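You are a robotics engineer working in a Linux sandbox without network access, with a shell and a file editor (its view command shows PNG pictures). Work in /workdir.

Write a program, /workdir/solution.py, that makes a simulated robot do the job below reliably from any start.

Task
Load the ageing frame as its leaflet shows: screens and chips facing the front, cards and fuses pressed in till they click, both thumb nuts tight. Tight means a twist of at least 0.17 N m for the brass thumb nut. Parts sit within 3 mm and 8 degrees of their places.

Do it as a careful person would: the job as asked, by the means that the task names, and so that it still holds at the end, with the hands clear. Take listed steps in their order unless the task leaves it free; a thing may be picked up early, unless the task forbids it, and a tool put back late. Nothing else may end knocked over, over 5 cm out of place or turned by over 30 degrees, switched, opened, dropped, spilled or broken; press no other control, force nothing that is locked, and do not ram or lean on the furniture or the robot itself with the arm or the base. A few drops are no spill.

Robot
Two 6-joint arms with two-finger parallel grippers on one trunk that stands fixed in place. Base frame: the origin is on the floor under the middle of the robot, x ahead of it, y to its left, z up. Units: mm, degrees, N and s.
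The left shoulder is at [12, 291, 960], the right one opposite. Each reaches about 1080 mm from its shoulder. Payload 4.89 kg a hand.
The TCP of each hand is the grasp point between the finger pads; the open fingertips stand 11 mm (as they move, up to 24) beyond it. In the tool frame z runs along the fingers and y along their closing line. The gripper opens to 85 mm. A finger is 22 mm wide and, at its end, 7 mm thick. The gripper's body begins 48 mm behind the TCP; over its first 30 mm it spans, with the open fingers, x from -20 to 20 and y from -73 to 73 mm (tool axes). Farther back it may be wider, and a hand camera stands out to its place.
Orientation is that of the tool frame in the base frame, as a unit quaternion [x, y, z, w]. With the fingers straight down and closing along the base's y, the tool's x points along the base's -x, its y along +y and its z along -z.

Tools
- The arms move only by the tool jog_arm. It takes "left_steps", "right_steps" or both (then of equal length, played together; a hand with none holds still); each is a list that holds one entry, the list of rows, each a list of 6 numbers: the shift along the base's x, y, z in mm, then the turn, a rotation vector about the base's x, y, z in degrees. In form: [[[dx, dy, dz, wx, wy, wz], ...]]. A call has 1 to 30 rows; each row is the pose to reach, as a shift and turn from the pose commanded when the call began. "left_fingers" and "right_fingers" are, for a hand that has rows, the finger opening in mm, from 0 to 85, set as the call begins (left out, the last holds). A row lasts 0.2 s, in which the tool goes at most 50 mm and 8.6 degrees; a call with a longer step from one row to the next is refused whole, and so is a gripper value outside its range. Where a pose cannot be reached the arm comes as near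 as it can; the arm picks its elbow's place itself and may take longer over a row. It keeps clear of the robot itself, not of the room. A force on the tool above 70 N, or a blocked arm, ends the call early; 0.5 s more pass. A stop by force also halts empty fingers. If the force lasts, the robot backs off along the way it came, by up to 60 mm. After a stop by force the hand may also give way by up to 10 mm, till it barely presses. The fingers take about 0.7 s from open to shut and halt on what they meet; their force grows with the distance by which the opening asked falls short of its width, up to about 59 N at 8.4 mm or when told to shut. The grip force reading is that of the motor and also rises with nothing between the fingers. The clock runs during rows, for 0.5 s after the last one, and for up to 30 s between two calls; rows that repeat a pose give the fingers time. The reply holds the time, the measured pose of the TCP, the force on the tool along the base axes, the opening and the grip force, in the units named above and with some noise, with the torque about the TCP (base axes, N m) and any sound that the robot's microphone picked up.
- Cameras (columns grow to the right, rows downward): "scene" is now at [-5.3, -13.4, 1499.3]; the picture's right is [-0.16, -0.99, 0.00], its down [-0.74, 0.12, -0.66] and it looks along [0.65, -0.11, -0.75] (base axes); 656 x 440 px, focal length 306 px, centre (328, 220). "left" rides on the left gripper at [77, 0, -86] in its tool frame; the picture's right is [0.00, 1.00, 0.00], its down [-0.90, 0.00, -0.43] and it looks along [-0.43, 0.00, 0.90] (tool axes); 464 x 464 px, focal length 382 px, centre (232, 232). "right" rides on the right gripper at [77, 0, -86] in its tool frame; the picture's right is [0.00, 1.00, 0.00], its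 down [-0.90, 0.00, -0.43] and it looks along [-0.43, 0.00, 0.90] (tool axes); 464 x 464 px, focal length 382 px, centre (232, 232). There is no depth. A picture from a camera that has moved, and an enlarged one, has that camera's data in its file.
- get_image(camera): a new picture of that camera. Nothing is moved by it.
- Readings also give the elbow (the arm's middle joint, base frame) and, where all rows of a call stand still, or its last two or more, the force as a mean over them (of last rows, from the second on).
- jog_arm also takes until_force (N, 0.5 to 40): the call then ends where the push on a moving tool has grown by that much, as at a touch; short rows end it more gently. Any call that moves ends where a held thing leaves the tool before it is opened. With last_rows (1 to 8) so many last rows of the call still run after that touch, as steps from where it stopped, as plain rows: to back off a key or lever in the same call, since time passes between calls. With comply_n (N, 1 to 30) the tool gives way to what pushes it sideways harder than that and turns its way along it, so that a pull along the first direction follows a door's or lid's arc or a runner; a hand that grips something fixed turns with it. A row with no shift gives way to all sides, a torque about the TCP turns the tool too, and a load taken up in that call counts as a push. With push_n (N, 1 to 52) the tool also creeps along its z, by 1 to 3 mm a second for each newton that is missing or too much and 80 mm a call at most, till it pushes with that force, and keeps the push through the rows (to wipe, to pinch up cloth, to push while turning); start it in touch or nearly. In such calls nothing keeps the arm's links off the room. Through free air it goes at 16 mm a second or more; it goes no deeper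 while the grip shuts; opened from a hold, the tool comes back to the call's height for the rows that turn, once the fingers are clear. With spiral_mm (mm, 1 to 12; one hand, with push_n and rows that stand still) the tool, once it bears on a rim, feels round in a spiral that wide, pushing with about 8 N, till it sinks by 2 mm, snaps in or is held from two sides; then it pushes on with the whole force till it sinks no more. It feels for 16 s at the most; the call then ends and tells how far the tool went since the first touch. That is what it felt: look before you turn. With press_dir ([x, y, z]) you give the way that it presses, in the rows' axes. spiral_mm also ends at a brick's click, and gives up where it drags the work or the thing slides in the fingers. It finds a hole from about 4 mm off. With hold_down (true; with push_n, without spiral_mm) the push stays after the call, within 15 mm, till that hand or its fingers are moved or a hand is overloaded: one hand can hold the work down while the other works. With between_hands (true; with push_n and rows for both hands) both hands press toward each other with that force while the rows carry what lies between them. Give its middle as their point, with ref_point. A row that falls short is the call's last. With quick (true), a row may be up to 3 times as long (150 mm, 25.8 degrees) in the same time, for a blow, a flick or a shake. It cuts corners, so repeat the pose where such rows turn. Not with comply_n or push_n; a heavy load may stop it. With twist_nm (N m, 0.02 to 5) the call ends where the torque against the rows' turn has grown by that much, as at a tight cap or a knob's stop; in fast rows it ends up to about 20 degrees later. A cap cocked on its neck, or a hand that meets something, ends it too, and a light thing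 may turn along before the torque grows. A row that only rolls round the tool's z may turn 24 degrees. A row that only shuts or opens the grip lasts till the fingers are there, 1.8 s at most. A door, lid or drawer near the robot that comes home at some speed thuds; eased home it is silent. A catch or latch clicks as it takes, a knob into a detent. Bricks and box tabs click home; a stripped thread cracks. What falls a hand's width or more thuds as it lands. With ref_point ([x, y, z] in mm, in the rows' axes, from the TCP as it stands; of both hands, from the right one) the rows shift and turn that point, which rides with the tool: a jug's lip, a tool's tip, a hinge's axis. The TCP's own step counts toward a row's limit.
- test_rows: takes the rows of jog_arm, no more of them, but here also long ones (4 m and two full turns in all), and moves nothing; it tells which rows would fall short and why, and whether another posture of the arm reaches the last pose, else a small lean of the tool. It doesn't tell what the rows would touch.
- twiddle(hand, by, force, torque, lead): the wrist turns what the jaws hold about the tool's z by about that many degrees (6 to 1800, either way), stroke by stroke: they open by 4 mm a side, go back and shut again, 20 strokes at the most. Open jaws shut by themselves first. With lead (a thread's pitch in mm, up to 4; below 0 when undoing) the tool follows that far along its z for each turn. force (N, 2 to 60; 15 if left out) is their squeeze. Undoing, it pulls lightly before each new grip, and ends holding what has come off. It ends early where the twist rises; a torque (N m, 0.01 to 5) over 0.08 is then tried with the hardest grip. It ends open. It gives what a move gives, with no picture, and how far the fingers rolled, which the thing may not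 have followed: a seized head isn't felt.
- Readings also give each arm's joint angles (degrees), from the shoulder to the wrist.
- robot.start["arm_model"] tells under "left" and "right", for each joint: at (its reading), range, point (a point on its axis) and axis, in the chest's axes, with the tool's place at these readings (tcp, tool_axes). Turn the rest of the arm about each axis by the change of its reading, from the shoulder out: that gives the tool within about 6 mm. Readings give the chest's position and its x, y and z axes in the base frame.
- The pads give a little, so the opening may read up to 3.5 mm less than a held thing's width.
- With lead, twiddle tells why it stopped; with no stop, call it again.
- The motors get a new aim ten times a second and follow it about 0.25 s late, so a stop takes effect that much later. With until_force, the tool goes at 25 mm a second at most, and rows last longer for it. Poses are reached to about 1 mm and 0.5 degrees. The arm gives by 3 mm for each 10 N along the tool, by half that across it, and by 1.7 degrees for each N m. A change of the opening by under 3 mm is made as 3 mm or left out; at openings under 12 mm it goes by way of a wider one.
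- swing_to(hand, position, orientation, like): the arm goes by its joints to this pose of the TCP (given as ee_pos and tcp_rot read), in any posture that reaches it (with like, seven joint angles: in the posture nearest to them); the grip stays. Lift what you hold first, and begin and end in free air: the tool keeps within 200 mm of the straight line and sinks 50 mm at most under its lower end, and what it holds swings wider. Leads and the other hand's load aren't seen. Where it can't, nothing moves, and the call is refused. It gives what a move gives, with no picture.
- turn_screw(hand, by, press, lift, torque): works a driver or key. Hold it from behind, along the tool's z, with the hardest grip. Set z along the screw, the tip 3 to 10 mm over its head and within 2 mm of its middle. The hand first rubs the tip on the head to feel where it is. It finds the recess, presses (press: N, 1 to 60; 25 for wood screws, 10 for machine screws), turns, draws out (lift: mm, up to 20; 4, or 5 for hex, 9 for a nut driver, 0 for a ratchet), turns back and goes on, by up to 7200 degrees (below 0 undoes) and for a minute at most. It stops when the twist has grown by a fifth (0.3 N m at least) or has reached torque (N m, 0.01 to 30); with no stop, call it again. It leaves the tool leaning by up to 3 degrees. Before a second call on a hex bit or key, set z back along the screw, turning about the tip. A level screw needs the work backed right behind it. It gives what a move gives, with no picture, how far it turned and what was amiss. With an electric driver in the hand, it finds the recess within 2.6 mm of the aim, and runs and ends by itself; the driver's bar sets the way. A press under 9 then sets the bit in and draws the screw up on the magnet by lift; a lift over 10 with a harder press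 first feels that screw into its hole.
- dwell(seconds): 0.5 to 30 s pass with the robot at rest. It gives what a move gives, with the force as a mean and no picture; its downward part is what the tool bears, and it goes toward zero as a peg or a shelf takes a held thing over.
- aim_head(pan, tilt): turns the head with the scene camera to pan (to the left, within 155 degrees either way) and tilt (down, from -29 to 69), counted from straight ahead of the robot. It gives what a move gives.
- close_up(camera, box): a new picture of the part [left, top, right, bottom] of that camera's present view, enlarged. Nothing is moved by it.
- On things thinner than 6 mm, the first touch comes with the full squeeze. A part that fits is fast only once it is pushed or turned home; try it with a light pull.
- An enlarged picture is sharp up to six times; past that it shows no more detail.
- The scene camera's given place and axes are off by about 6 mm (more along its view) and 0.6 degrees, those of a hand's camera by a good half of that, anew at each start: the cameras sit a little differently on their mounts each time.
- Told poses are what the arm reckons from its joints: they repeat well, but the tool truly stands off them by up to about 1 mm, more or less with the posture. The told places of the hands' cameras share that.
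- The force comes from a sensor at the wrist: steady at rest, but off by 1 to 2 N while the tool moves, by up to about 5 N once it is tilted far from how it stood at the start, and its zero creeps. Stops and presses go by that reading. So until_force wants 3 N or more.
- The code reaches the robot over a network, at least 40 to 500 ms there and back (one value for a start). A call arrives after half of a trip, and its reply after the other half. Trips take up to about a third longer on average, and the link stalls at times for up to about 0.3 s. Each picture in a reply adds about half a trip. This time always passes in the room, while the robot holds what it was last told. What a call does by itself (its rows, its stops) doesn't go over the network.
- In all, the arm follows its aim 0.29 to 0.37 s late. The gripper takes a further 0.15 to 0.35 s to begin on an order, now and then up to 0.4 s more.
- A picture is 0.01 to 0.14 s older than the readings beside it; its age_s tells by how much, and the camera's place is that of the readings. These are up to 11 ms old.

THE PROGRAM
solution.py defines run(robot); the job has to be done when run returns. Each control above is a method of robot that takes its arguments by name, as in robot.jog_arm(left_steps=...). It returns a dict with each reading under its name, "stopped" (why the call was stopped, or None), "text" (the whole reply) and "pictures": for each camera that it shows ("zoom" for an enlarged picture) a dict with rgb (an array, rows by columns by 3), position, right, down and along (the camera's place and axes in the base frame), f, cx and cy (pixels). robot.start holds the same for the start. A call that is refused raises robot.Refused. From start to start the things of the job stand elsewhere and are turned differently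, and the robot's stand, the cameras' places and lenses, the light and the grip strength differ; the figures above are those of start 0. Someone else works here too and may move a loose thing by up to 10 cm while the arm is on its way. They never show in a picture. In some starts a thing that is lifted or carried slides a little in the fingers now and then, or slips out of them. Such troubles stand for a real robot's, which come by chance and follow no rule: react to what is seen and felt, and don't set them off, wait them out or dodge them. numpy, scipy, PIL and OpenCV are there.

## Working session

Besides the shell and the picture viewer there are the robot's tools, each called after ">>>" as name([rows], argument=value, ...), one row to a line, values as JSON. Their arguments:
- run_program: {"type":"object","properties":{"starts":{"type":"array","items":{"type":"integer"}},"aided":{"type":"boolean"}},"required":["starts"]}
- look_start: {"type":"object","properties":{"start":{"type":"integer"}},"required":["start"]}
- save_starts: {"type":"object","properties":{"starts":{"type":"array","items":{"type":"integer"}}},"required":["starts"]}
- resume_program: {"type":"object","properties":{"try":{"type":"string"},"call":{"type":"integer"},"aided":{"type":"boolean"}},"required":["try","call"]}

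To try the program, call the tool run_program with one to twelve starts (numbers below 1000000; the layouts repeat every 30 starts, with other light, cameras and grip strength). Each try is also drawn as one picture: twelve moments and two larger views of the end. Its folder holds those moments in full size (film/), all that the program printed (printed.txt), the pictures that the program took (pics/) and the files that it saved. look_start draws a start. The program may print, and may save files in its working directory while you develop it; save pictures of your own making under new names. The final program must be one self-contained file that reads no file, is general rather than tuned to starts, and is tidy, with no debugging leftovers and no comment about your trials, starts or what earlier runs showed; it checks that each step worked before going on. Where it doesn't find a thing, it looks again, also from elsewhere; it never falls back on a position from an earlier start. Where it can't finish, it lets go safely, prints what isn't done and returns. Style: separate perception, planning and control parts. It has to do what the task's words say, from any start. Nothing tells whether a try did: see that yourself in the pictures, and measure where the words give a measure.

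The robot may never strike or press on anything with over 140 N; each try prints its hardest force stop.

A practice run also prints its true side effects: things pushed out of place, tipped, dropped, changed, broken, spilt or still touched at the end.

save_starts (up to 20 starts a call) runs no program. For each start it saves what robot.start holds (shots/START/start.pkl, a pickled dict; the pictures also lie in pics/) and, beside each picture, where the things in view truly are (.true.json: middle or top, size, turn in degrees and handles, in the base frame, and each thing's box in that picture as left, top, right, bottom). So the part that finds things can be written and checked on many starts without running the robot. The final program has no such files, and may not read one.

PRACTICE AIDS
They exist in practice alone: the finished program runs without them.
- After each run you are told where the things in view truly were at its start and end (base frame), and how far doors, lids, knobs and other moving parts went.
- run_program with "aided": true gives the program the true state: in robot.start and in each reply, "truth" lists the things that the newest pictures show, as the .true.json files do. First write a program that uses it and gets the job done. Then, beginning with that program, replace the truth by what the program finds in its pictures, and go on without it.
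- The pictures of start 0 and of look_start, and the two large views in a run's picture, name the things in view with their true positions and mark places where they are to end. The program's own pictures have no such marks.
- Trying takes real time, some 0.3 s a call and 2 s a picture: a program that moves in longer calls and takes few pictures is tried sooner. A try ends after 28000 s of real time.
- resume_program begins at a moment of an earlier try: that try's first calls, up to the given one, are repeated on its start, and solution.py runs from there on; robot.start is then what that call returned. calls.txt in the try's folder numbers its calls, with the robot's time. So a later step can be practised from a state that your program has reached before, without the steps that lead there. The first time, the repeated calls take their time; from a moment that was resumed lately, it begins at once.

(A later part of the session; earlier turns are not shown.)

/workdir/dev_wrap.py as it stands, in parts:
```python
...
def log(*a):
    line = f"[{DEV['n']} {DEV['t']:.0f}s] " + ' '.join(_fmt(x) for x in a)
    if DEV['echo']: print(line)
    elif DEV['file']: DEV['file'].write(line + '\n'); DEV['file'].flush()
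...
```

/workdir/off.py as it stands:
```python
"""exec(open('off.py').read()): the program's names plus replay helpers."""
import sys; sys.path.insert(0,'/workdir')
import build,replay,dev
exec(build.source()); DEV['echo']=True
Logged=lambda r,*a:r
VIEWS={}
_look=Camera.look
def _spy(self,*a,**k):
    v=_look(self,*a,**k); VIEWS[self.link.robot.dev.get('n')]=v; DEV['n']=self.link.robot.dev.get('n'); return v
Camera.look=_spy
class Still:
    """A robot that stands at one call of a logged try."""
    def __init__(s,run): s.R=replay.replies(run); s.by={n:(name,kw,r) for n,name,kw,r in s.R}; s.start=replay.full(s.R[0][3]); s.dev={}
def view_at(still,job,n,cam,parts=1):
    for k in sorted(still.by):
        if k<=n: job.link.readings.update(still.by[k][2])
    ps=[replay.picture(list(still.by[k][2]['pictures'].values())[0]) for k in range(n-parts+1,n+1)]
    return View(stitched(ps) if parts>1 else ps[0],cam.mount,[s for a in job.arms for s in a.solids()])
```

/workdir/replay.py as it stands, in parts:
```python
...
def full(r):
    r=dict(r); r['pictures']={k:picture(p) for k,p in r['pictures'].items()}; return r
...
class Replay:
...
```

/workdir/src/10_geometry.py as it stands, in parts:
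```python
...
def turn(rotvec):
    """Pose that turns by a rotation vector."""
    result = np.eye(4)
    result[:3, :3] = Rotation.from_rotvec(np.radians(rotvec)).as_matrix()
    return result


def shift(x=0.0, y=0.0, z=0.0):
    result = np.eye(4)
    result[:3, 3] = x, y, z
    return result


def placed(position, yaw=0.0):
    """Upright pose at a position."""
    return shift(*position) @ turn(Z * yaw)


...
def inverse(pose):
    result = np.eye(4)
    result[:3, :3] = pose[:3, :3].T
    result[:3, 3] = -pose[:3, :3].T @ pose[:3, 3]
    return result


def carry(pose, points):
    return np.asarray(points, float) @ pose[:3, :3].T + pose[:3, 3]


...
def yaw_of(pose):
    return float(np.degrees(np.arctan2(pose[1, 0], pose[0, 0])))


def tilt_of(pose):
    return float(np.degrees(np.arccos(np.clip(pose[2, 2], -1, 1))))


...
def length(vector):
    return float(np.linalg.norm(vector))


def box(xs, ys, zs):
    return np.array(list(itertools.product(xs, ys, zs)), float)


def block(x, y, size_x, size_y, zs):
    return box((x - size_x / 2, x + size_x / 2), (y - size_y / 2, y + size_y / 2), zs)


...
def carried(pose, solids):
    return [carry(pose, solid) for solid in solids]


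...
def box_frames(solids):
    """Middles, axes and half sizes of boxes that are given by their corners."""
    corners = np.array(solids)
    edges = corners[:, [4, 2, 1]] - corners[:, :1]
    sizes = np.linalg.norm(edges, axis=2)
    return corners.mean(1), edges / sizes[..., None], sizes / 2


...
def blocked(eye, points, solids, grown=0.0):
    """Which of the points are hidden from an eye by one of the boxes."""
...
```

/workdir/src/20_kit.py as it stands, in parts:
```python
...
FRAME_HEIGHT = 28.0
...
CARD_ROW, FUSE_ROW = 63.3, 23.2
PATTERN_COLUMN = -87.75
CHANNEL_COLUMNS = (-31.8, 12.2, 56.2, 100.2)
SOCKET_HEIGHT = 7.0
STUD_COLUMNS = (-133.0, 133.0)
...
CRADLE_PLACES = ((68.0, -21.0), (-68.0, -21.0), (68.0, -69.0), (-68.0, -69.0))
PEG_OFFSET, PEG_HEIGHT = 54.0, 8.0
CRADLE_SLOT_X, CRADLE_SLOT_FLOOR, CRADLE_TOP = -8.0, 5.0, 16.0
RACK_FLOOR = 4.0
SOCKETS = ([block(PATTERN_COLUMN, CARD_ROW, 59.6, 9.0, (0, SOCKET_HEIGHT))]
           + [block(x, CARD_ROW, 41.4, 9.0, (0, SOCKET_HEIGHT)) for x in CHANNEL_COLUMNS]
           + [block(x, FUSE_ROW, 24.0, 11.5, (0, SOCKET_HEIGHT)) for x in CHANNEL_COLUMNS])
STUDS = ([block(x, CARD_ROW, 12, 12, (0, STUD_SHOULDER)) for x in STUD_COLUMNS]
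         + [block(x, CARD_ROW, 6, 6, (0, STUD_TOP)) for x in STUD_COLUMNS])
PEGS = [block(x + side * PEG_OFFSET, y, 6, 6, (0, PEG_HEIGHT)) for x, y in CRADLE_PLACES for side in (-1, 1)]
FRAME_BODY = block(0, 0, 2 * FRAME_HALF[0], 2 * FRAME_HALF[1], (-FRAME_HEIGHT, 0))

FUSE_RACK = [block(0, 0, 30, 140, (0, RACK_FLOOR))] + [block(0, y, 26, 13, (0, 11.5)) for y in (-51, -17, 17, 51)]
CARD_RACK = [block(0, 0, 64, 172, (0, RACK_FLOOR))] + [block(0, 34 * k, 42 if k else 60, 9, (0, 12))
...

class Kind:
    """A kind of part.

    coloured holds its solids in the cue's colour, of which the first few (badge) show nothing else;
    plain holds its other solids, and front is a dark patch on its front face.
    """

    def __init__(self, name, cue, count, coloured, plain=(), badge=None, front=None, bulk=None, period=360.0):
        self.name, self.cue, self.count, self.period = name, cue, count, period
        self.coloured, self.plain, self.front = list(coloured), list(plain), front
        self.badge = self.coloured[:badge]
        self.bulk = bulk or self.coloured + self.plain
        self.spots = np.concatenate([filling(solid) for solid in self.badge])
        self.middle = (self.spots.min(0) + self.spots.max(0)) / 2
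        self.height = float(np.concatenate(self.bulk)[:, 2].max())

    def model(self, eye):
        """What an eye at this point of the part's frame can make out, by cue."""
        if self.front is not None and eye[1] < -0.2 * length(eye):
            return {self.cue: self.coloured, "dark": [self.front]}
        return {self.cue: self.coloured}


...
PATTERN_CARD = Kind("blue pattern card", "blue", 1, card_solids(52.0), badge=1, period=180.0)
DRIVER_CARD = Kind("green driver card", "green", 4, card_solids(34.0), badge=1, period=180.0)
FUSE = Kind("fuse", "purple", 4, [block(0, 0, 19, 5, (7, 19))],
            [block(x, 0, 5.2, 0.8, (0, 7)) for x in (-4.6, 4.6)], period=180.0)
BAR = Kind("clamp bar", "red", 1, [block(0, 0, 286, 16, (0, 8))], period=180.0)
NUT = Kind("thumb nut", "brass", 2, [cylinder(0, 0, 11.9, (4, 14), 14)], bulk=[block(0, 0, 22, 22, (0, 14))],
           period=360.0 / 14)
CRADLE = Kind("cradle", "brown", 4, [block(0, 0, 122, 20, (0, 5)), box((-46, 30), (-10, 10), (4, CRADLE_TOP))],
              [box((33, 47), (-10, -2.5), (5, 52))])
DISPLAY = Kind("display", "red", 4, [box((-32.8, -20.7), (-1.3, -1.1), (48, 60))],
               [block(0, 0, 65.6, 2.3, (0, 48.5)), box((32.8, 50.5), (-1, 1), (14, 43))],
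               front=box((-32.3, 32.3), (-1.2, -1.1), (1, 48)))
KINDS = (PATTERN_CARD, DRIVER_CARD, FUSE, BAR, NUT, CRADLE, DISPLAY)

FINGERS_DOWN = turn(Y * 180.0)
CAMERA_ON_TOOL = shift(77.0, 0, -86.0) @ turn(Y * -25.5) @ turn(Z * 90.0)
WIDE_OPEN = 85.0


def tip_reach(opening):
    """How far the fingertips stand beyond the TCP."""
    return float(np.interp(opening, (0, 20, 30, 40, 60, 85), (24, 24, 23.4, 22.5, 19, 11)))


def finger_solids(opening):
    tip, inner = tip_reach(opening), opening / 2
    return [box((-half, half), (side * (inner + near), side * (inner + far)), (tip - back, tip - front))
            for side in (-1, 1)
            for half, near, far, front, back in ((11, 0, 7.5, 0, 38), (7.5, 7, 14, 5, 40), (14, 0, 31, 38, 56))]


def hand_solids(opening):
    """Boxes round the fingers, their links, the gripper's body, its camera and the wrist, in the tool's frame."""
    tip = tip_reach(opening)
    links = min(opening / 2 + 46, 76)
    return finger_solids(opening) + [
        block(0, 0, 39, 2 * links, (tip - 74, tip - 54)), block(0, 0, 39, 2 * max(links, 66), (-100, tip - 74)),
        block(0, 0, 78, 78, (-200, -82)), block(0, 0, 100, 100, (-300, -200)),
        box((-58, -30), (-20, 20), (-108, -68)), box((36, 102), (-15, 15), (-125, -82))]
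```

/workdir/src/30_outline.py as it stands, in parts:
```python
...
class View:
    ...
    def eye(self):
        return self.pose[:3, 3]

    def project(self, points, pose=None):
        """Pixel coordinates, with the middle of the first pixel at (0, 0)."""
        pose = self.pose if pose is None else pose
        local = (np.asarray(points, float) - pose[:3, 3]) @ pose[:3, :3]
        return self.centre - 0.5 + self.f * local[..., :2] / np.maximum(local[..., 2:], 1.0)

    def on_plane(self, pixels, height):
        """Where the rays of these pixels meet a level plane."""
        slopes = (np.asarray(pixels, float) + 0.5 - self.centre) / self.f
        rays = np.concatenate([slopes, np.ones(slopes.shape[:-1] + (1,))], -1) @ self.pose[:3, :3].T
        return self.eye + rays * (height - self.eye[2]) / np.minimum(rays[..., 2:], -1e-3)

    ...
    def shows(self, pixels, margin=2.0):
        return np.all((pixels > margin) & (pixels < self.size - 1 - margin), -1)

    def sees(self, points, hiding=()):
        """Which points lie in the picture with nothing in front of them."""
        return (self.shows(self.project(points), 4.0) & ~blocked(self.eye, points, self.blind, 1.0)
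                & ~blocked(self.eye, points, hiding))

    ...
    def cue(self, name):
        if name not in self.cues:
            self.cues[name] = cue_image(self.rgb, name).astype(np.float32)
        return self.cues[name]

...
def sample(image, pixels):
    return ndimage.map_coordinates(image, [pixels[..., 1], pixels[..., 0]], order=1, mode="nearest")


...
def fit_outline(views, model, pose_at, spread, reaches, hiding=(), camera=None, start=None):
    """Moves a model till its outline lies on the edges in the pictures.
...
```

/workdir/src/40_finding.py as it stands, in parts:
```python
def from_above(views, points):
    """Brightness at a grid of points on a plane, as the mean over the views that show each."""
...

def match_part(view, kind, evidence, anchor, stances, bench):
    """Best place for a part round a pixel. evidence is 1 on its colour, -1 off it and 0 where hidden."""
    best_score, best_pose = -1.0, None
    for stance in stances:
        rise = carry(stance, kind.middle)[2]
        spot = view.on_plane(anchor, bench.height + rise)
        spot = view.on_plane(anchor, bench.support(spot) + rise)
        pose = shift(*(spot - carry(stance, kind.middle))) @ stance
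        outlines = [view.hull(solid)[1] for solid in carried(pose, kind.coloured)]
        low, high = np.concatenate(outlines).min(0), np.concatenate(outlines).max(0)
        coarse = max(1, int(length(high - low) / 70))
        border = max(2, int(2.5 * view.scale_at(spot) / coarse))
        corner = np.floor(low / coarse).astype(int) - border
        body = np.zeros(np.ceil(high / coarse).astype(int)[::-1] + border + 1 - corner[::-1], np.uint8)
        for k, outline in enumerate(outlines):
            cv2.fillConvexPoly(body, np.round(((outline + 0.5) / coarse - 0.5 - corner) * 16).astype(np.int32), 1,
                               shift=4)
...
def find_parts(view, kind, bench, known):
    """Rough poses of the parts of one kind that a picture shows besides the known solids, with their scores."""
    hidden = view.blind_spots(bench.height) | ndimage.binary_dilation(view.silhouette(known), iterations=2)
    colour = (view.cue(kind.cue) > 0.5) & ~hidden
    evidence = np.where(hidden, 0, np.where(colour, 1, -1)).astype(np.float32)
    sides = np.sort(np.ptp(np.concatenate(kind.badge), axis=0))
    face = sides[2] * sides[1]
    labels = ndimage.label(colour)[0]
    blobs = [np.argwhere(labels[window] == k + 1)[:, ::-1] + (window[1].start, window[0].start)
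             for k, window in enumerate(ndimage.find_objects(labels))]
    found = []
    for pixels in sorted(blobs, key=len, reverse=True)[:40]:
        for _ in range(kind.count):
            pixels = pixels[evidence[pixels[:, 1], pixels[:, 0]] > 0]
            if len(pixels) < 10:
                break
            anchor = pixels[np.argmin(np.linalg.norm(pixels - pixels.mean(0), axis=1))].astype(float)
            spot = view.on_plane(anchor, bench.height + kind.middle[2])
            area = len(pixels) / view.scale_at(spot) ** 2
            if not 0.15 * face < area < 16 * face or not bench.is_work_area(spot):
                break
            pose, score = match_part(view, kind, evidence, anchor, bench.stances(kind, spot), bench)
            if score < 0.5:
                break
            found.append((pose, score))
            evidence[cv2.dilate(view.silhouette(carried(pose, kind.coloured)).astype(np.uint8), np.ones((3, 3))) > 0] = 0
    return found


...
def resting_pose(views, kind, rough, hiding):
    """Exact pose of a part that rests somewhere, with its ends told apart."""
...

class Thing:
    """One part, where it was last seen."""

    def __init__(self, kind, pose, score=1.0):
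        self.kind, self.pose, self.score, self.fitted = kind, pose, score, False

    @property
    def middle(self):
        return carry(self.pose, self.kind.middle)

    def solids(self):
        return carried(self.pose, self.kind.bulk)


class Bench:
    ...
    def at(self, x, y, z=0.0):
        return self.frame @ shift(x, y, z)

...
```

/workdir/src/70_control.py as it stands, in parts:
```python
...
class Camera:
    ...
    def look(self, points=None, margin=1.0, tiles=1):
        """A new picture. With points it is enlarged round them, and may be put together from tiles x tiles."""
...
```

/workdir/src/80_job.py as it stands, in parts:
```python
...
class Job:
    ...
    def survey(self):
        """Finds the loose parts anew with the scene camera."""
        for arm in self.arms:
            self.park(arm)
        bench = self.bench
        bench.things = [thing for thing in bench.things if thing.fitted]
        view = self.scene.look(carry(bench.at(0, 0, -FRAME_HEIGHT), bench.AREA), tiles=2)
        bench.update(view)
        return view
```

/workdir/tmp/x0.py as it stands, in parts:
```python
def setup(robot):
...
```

View /workdir/tmp/a.png

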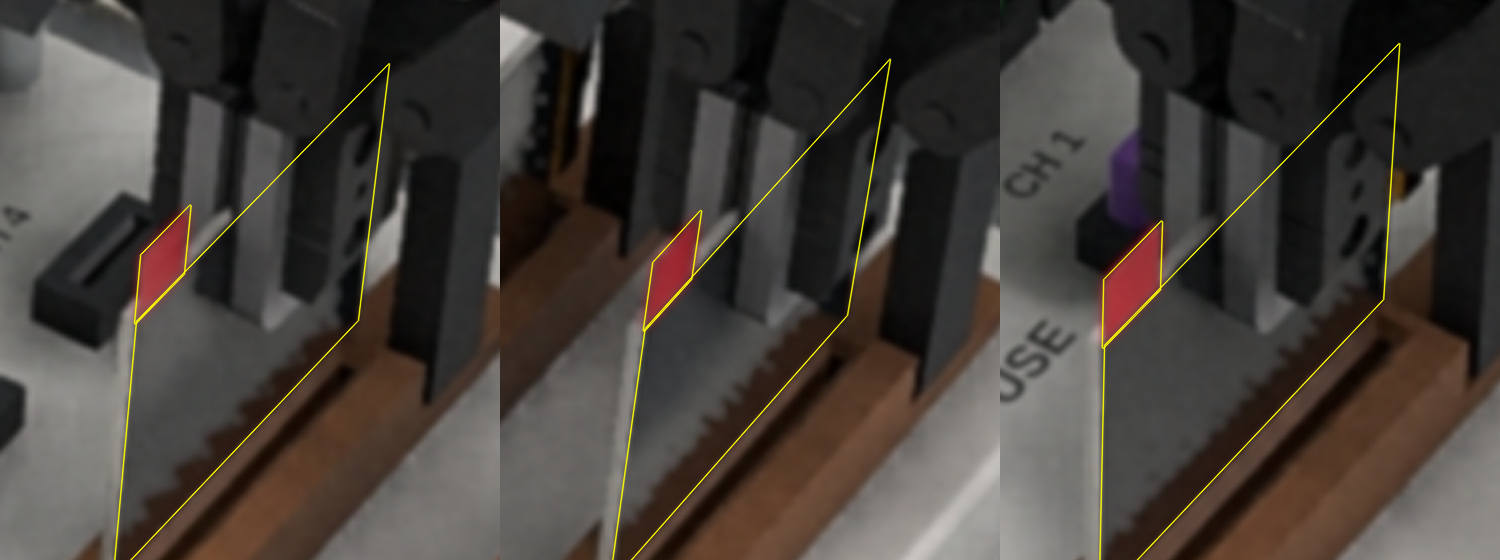

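```bash
cd /workdir; python3 - <<'E'
s=open('src/20_kit.py').read()
s=s.replace("front=box((-32.3, 32.3), (-1.2, -1.1), (1, 48))","front=box((-33, 33), (-1.2, -1.1), (0.7, 48))")
a=s.index('FUSE_RACK = '); b=s.index('class Kind:')
s=s[:a]+'''FUSE_HOLDERS = (-51.0, -17.0, 17.0, 51.0)
FUSE_RACK = [block(0, 0, 30, 140, (0, RACK_FLOOR))] + [block(0, y, 26, 13, (0, 11.3)) for y in FUSE_HOLDERS]
LEAFLET_WIDTH, LEAFLET_LEAN = 420.0, 28.0
LEAFLET_SHEET = carry(turn(X * -LEAFLET_LEAN), block(0, 1, LEAFLET_WIDTH, 2, (0, 300)))
LEAFLET = [carry(turn(X * -LEAFLET_LEAN), block(0, 17, LEAFLET_WIDTH + 8, 40, (0, 305))),
           block(0, 100, LEAFLET_WIDTH + 8, 200, (0, 3))]


'''+s[b:]
s=s.replace("CRADLE_SLOT_X, CRADLE_SLOT_FLOOR, CRADLE_TOP = -8.0, 5.0, 16.0","CRADLE_SLOT_X, CRADLE_SLOT_FLOOR, CRADLE_TOP = -8.0, 6.0, 16.0")
s=s.replace('''KINDS = (PATTERN_CARD, DRIVER_CARD, FUSE, BAR, NUT, CRADLE, DISPLAY)
''','''KINDS = (PATTERN_CARD, DRIVER_CARD, FUSE, BAR, NUT, CRADLE, DISPLAY)
CARDS = (PATTERN_CARD, DRIVER_CARD)

# The piece of rack that a card or a display stands in, in the part's frame.
HOLDERS = {PATTERN_CARD: [block(0, 0, 64, 36, (-RACK_FLOOR, 0)), block(0, 0, 60, 9, (0, 8))],
           DRIVER_CARD: [block(0, 0, 64, 36, (-RACK_FLOOR, 0)), block(0, 0, 42, 9, (0, 8))],
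           DISPLAY: [block(0, 0, 80, 34, (-RACK_FLOOR, 0)), block(0, 0, 76, 10, (0, 10))]}


class Seat:
    """A part's place in the frame. entry is how far above it the part first meets its socket or pin."""

    def __init__(self, name, kind, place, entry):
        self.name, self.kind, self.place, self.entry = name, kind, shift(*place), entry
        self.thing = None

    def poses(self, frame):
        spins = {FUSE: (0, 180), BAR: (0, 180), NUT: range(0, 360, 45)}.get(self.kind, (0,))
        return [frame @ self.place @ turn(Z * spin) for spin in spins]


def leaflet_steps():
    """The seats, in the leaflet's order."""
    channels = list(enumerate(CHANNEL_COLUMNS, 1))
    places = list(enumerate(CRADLE_PLACES, 1))
    return ([Seat("pattern card", PATTERN_CARD, (PATTERN_COLUMN, CARD_ROW, 0), SOCKET_HEIGHT)]
            + [Seat(f"driver card {k}", DRIVER_CARD, (x, CARD_ROW, 0), SOCKET_HEIGHT) for k, x in channels]
            + [Seat(f"fuse {k}", FUSE, (x, FUSE_ROW, 0.4), SOCKET_HEIGHT - 0.4) for k, x in channels]
            + [Seat("clamp bar", BAR, (0, CARD_ROW, 44.5), 16.0)]
            + [Seat(f"thumb nut {k}", NUT, (x, CARD_ROW, 52.5), 8.0) for k, x in enumerate(STUD_COLUMNS, 1)]
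            + [Seat(f"cradle {k}", CRADLE, (x, y, 0), PEG_HEIGHT) for k, (x, y) in places]
            + [Seat(f"display {k}", DISPLAY, (x + CRADLE_SLOT_X, y, CRADLE_SLOT_FLOOR), CRADLE_TOP - CRADLE_SLOT_FLOOR)
               for k, (x, y) in places])

''')
s=s.replace("PATTERN_COLUMN = -87.75\nCHANNEL_COLUMNS = (-31.8, 12.2, 56.2, 100.2)","PATTERN_COLUMN = -87.75\nCHANNEL_COLUMNS = (-31.8, 12.2, 56.2, 100.2)")
open('src/20_kit.py','w').write(s)

s=open('src/40_finding.py').read()
a=s.index('class Thing:')
open('src/40_finding.py','w').write(s[:a].rstrip()+'\n')
s=open('src/40_finding.py').read()
s=s.replace('''def match_part(view''','''def find_fuse_rack(view, bench, cell=2.0):
    """Pose of the fuses' rack: a narrow white plate on the bench, square to the frame."""
    low, high = bench.AREA.min(0), bench.AREA.max(0)
    xs, ys = np.meshgrid(np.arange(low[0], high[0], cell), np.arange(low[1], 150, cell))
    ground = bench.ground
    above = from_above([view], carry(ground, np.stack([xs, ys, np.full(xs.shape, RACK_FLOOR)], -1)))
    half = FUSE_RACK[0].max(0)[:2]
    across, along = np.meshgrid(*(np.arange(-size - 10, size + 10.1, cell) for size in half))
    template = ((abs(across) < half[0]) & (abs(along) < half[1])).astype(np.float32)
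    matches = cv2.matchTemplate(np.clip(above, 0, 0.35), template, cv2.TM_CCOEFF_NORMED)
    _, score, _, (column, row) = cv2.minMaxLoc(matches)
    rough = ground @ shift(low[0] + column * cell + half[0] + 10, low[1] + row * cell + half[1] + 10)
    log('fuse rack', bench.local(rough[:3, 3]), score)  #dev
    return refine_fuse_rack([view], rough, bench.obstacles()).pose if score > 0.4 else None


def refine_fuse_rack(views, rack, hiding):
    return fit_outline(views, lambda eye: {"light": FUSE_RACK}, lambda values: rack @ placed((*values[:2], 0), values[2]),
                       (3, 3, 0.3), (4, 3, 2, 1), hiding)


def find_leaflet(view, bench):
    """Pose of the leaflet that stands behind the frame, by the step in brightness along its lower edges."""
    half, lean = LEAFLET_WIDTH / 2, turn(X * -LEAFLET_LEAN)
    edges = [(np.linspace((-half, 0, 0), (half, 0, 0), 30), Z)]
    edges += [(np.linspace((side * half, 0, 5), (side * half, 0, 70), 8), -side * X) for side in (-1, 1)]
    offsets = box(np.arange(-150, 150, 4.0), np.arange(130, 330, 3.0), [0]) @ bench.ground[:3, :3].T
    best_score, best_pose = 0.0, None
    for yaw in np.arange(-9, 9.1, 1.5):
        pose, score = bench.ground @ turn(Z * yaw), 0.0
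        for points, inward in edges:
            inside, outside = (sample(view.cue("light"), view.project(offsets[:, None] + carry(pose @ lean, each)))
                               for each in (points + 3.5 * inward, points - 3.5 * inward))
            score = score + np.clip(inside - outside, -0.3, 0.3).mean(1) * (1.0 if inward is Z else 0.4)
        if score.max() > best_score:
            best_score, best_pose = score.max(), shift(*offsets[score.argmax()]) @ pose
    log('leaflet', bench.local(best_pose[:3, 3]), yaw_of(best_pose), best_score)  #dev
    return best_pose if best_score > 0.2 else None


def match_part(view''')
s=s.replace('''        rise = carry(stance, kind.middle)[2]
        spot = view.on_plane(anchor, bench.height + rise)
        spot = view.on_plane(anchor, bench.support(spot) + rise)
''','''        rise = carry(stance, kind.middle)[2]
        spot = view.on_plane(anchor, bench.height + rise)
        if not stands_in_holder(kind, stance):
            spot = view.on_plane(anchor, bench.support(spot) + rise)
''')
s=s.replace('''def match_part(view''','''def stands_in_holder(kind, pose):
    return (kind in HOLDERS or kind is FUSE) and tilt_of(pose) < 30


def match_part(view''')
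open('src/40_finding.py','w').write(s)
E
cat > src/45_bench.py <<'E'
class Thing:
    """One part, where it was last seen."""

    def __init__(self, kind, pose, score=1.0):
        self.kind, self.pose, self.score = kind, pose, score
        self.fitted = False
        self.inspected = False
        self.failures = 0

    @property
    def middle(self):
        return carry(self.pose, self.kind.middle)

    @property
    def lies(self):
        return tilt_of(self.pose) > 30

    def solids(self):
        return carried(self.pose, self.kind.bulk)


class Bench:
    """What is known of the bench: the frame, the racks, the leaflet and the parts.

    AREA is where parts are looked for, round the frame. The hands stay high over the bench to its right,
    which belongs to another kit, and over the whole of its back as long as the leaflet's place isn't known.
    """

    AREA = np.array([(-430, -240, 0), (320, -240, 0), (320, 440, 0), (-430, 440, 0)], float)
    NEIGHBOUR = [box((325, 900), (-260, 440), (0, 170)), box((280, 900), (190, 440), (0, 300))]
    BACK = [box((-260, 280), (180, 440), (0, 300))]

    def __init__(self, frame):
        self.frame = frame
        self.things, self.holders = [], []
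        self.fuse_rack = self.leaflet = None

    @property
    def ground(self):
        """The frame's pose, let down onto the bench."""
        return self.frame @ shift(z=-FRAME_HEIGHT)

    @property
    def height(self):
        return self.frame[2, 3] - FRAME_HEIGHT

    def local(self, point):
        return carry(inverse(self.frame), point)

    def racks(self):
        solids = [solid for kind, pose in self.holders for solid in carried(pose, HOLDERS[kind])]
        return solids + ([] if self.fuse_rack is None else carried(self.fuse_rack, FUSE_RACK))

    def obstacles(self, but=(), unknown=False):
        """Boxes round everything but these things; with unknown, also round the places to stay out of."""
        solids = carried(self.frame, [block(0, 0, 3000, 3000, (-FRAME_HEIGHT - 40, -FRAME_HEIGHT)), FRAME_BODY]
                         + SOCKETS + STUDS + PEGS) + self.racks()
        if self.leaflet is not None:
            solids += carried(self.leaflet, LEAFLET)
        if unknown:
            solids += carried(self.ground, self.NEIGHBOUR + (self.BACK if self.leaflet is None else []))
        return solids + [solid for thing in self.things if thing not in but for solid in thing.solids()]

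    def support(self, point):
        """Height of the bench, the frame or the rack's plate under a point."""
        plates = [carry(pose, HOLDERS[kind][0]) for kind, pose in self.holders] + [carry(self.frame, FRAME_BODY)]
        if self.fuse_rack is not None:
            plates.append(carry(self.fuse_rack, FUSE_RACK[0]))
        middles, axes, halves = box_frames(plates)
        under = np.all(np.abs(np.einsum("nkc,nc->nk", axes, point - middles))[:, :2] < halves[:, :2], 1)
        return float(np.max((middles + halves)[under, 2], initial=self.height))

    def is_work_area(self, view, point):
        """Whether a point lies on the kit's part of the bench, and isn't seen as a picture on the leaflet."""
        place = self.local(point)[:2]
        hiding = carried(self.ground, self.BACK) if self.leaflet is None else carried(self.leaflet, LEAFLET[:1])
        return (np.all((place > self.AREA[0, :2]) & (place < self.AREA[2, :2]))
                and not blocked(view.eye, point[None], hiding)[0])

    def stances(self, kind, point):
        """Ways in which a part may rest near a point, as poses over the surface that bears it."""
        square = turn(Z * yaw_of(self.frame))
        if kind in HOLDERS:
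            return [square @ shift(z=RACK_FLOOR)]
        if kind is NUT:
            return [np.eye(4)]
        step = {BAR: 2.0, CRADLE: 6.0, FUSE: 12.0}[kind]
        spins = [square @ turn(Z * yaw) for yaw in np.arange(0, kind.period, step)]
        if kind is not FUSE:
            return spins
        lying = [spin @ shift(z=2.5) @ turn(X * 90.0) for spin in spins]
        at_holder = self.fuse_rack is None or any(
            length((carry(self.fuse_rack, (0, y, 0)) - point)[:2]) < 12 for y in FUSE_HOLDERS)
        return lying + ([square @ shift(z=RACK_FLOOR + 0.7)] if at_holder else [])

    def loose(self, kind):
        return [thing for thing in self.things if thing.kind is kind and not thing.fitted]

    def agreement(self, view, thing):
        """What share of a part is in sight, and on what share of that its colour shows."""
        points = carry(thing.pose, thing.kind.spots)
        seen = view.sees(points, self.obstacles([thing]))
        if thing.kind is DISPLAY and abs(carry(inverse(thing.pose), view.eye)[1]) < 0.12 * length(view.eye - points[0]):
            seen[:] = False
        shown = sample(view.cue(thing.kind.cue), view.project(points[seen])) > 0.4
        return float(seen.mean()), float(shown.sum() / max(len(shown), 1))

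    def update(self, view, kinds=KINDS):
        """Takes in what a picture shows of the loose parts: drops those that are gone, and adds new ones."""
        for kind in kinds:
            for thing in self.loose(kind):
                in_sight, shown = self.agreement(view, thing)
                if in_sight > 0.3 and shown < 0.4:
                    log('gone', kind.name, self.local(thing.middle), in_sight, shown)  #dev
                    self.things.remove(thing)
            missing = kind.count - sum(thing.kind is kind for thing in self.things)
            if missing <= 0:
                continue
            known = [solid for thing in self.things if thing.kind.cue == kind.cue
                     for solid in carried(thing.pose, thing.kind.coloured)]
            found = []
            for rough, score in find_parts(view, kind, self, known):
                fit = resting_pose([view], kind, rough, self.obstacles())
                found.append(Thing(kind, fit.pose if fit.support > 0.3 else rough, score + fit.support))
                log('found', kind.name, self.local(found[-1].middle), yaw_of(fit.pose), tilt_of(fit.pose), 'score', score, fit.support)  #dev
            self.things += [thing for thing in sorted(found, key=lambda each: -each.score) if thing.score > 1.0][:missing]

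    def note_holder(self, thing):
        """Notes the piece of rack that a card or a display stands in."""
        if thing.kind in HOLDERS and not thing.lies and thing.pose[2, 3] < self.height + 2 * RACK_FLOOR:
            pose = placed(thing.pose[:3, 3], yaw_of(self.frame))
            self.holders = [each for each in self.holders if length(each[1][:3, 3] - pose[:3, 3]) > 15]
            self.holders.append((thing.kind, pose))
E
python3 - <<'E'
s=open('/workdir/src/40_finding.py').read()
s=s.replace("not bench.is_work_area(spot)","not bench.is_work_area(view, spot)")
open('/workdir/src/40_finding.py','w').write(s)
s=open('/workdir/src/80_job.py').read()
s=s.replace('''        view = self.scene.look(carry(bench.at(0, 0, -FRAME_HEIGHT), bench.AREA), tiles=2)
        bench.update(view)
''','''        view = self.scene.look(carry(bench.ground, bench.AREA), tiles=2)
        if bench.leaflet is None:
            bench.leaflet = find_leaflet(view, bench)
        if bench.fuse_rack is None:
            bench.fuse_rack = find_fuse_rack(view, bench)
        bench.update(view)
        for thing in bench.things:
            bench.note_holder(thing)
''')
open('/workdir/src/80_job.py','w').write(s)
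E
sed -i '/^class Seat:/,/^class Planner:/{/^class Planner:/!d}' src/57_planner.py
cat > tmp/x1.py <<'E'
def run(robot):
    job, arm = setup(robot)
    log('rack', job.bench.local(job.bench.fuse_rack[:3,3]))
E
python3 build.py tmp/x0.py tmp/x1.py; cat > tmp/t.py <<'E'
exec(open('off.py').read())
exec(open('tmp/x0.py').read());exec(open('tmp/x1.py').read())
run(replay.Replay(13))
E
python3 tmp/t.py | grep -v travel
```

```text
1388 lines
[3 0s] frame [ 675.97 -168.32  768.  ] -45.00 0.88
[4 0s] frame [ 677.03 -169.38  768.  ] -45.00 0.83
[12 0s] frame by hand [ 684.45 -185.29  768.  ] -45.00 0.73
[12 0s] calibrated right [ 683.55 -185.13  768.21] -45.09 [-0.76 -0.53  0.21 -0.09  2.55  0.27  3.02  0.21 -0.04  0.12] 0.96
[17 0s] leaflet [ 14. 226. -28.] -48.09 0.54
[17 0s] fuse rack [-385.  -94.  -28.] 0.99
[17 0s] found blue pattern card [210.56  83.96  15.05] -44.88 1.14 score 0.89 0.56
[17 0s] found green driver card [210.64 151.7   15.05] -44.96 1.10 score 0.84 0.62
[17 0s] found green driver card [210.84 117.88  15.05] -44.89 1.27 score 0.82 0.62
[17 0s] found green driver card [210.9   50.22  15.05] -44.99 1.26 score 0.81 0.56
[17 0s] found green driver card [210.83  16.35  15.05] -44.90 1.63 score 0.81 0.59
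[17 0s] found fuse [ 152.75 -137.97  -25.5 ] 156.06 90.08 score 0.81 0.94
[17 0s] found fuse [ 262.89 -130.26  -25.5 ] -174.14 89.93 score 0.83 1.00
[17 0s] found fuse [194.54 -90.28 -25.51] -42.05 90.03 score 0.79 0.81
[17 0s] found clamp bar [-10.52 127.5  -24.01] -45.65 0.04 score 0.77 0.95
[17 0s] found thumb nut [  47.7  -155.23  -19.  ] -0.06 0.00 score 0.88 0.73
[17 0s] found thumb nut [ 103.41 -134.52  -19.  ] -0.14 0.00 score 0.88 0.77
[17 0s] found cradle [-271.03  251.96  -20.88] 90.04 0.01 score 0.80 0.98
[17 0s] found cradle [-256.75   85.54  -20.88] -47.12 0.01 score 0.71 0.99
[17 0s] found cradle [-229.52  170.57  -20.88] -46.99 0.01 score 0.72 1.00
[17 0s] found cradle [ -76.92 -159.26  -20.88] 159.25 0.02 score 0.61 0.81
[17 0s] found display [-265.38  -37.63   30.  ] -45.06 2.62 score 0.93 0.90
[17 0s] found display [-265.23  -71.55   30.  ] -45.09 2.16 score 0.91 0.92
[17 0s] found display [-265.14 -105.56   30.  ] -45.00 1.67 score 0.90 0.90
[17 0s] found display [-265.57 -139.44   30.  ] -45.02 1.04 score 0.87 0.82
[17 0s] rack [-385.  -94.  -28.]
```

```bash
cd /workdir; wc -l src/*.py
```

```text
  157 src/10_geometry.py
  135 src/20_kit.py
  242 src/30_outline.py
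  189 src/40_finding.py
  133 src/45_bench.py
   69 src/50_kinematics.py
   43 src/52_grips.py
   40 src/55_routes.py
   51 src/57_planner.py
  121 src/70_control.py
   79 src/80_job.py
 1259 total
```

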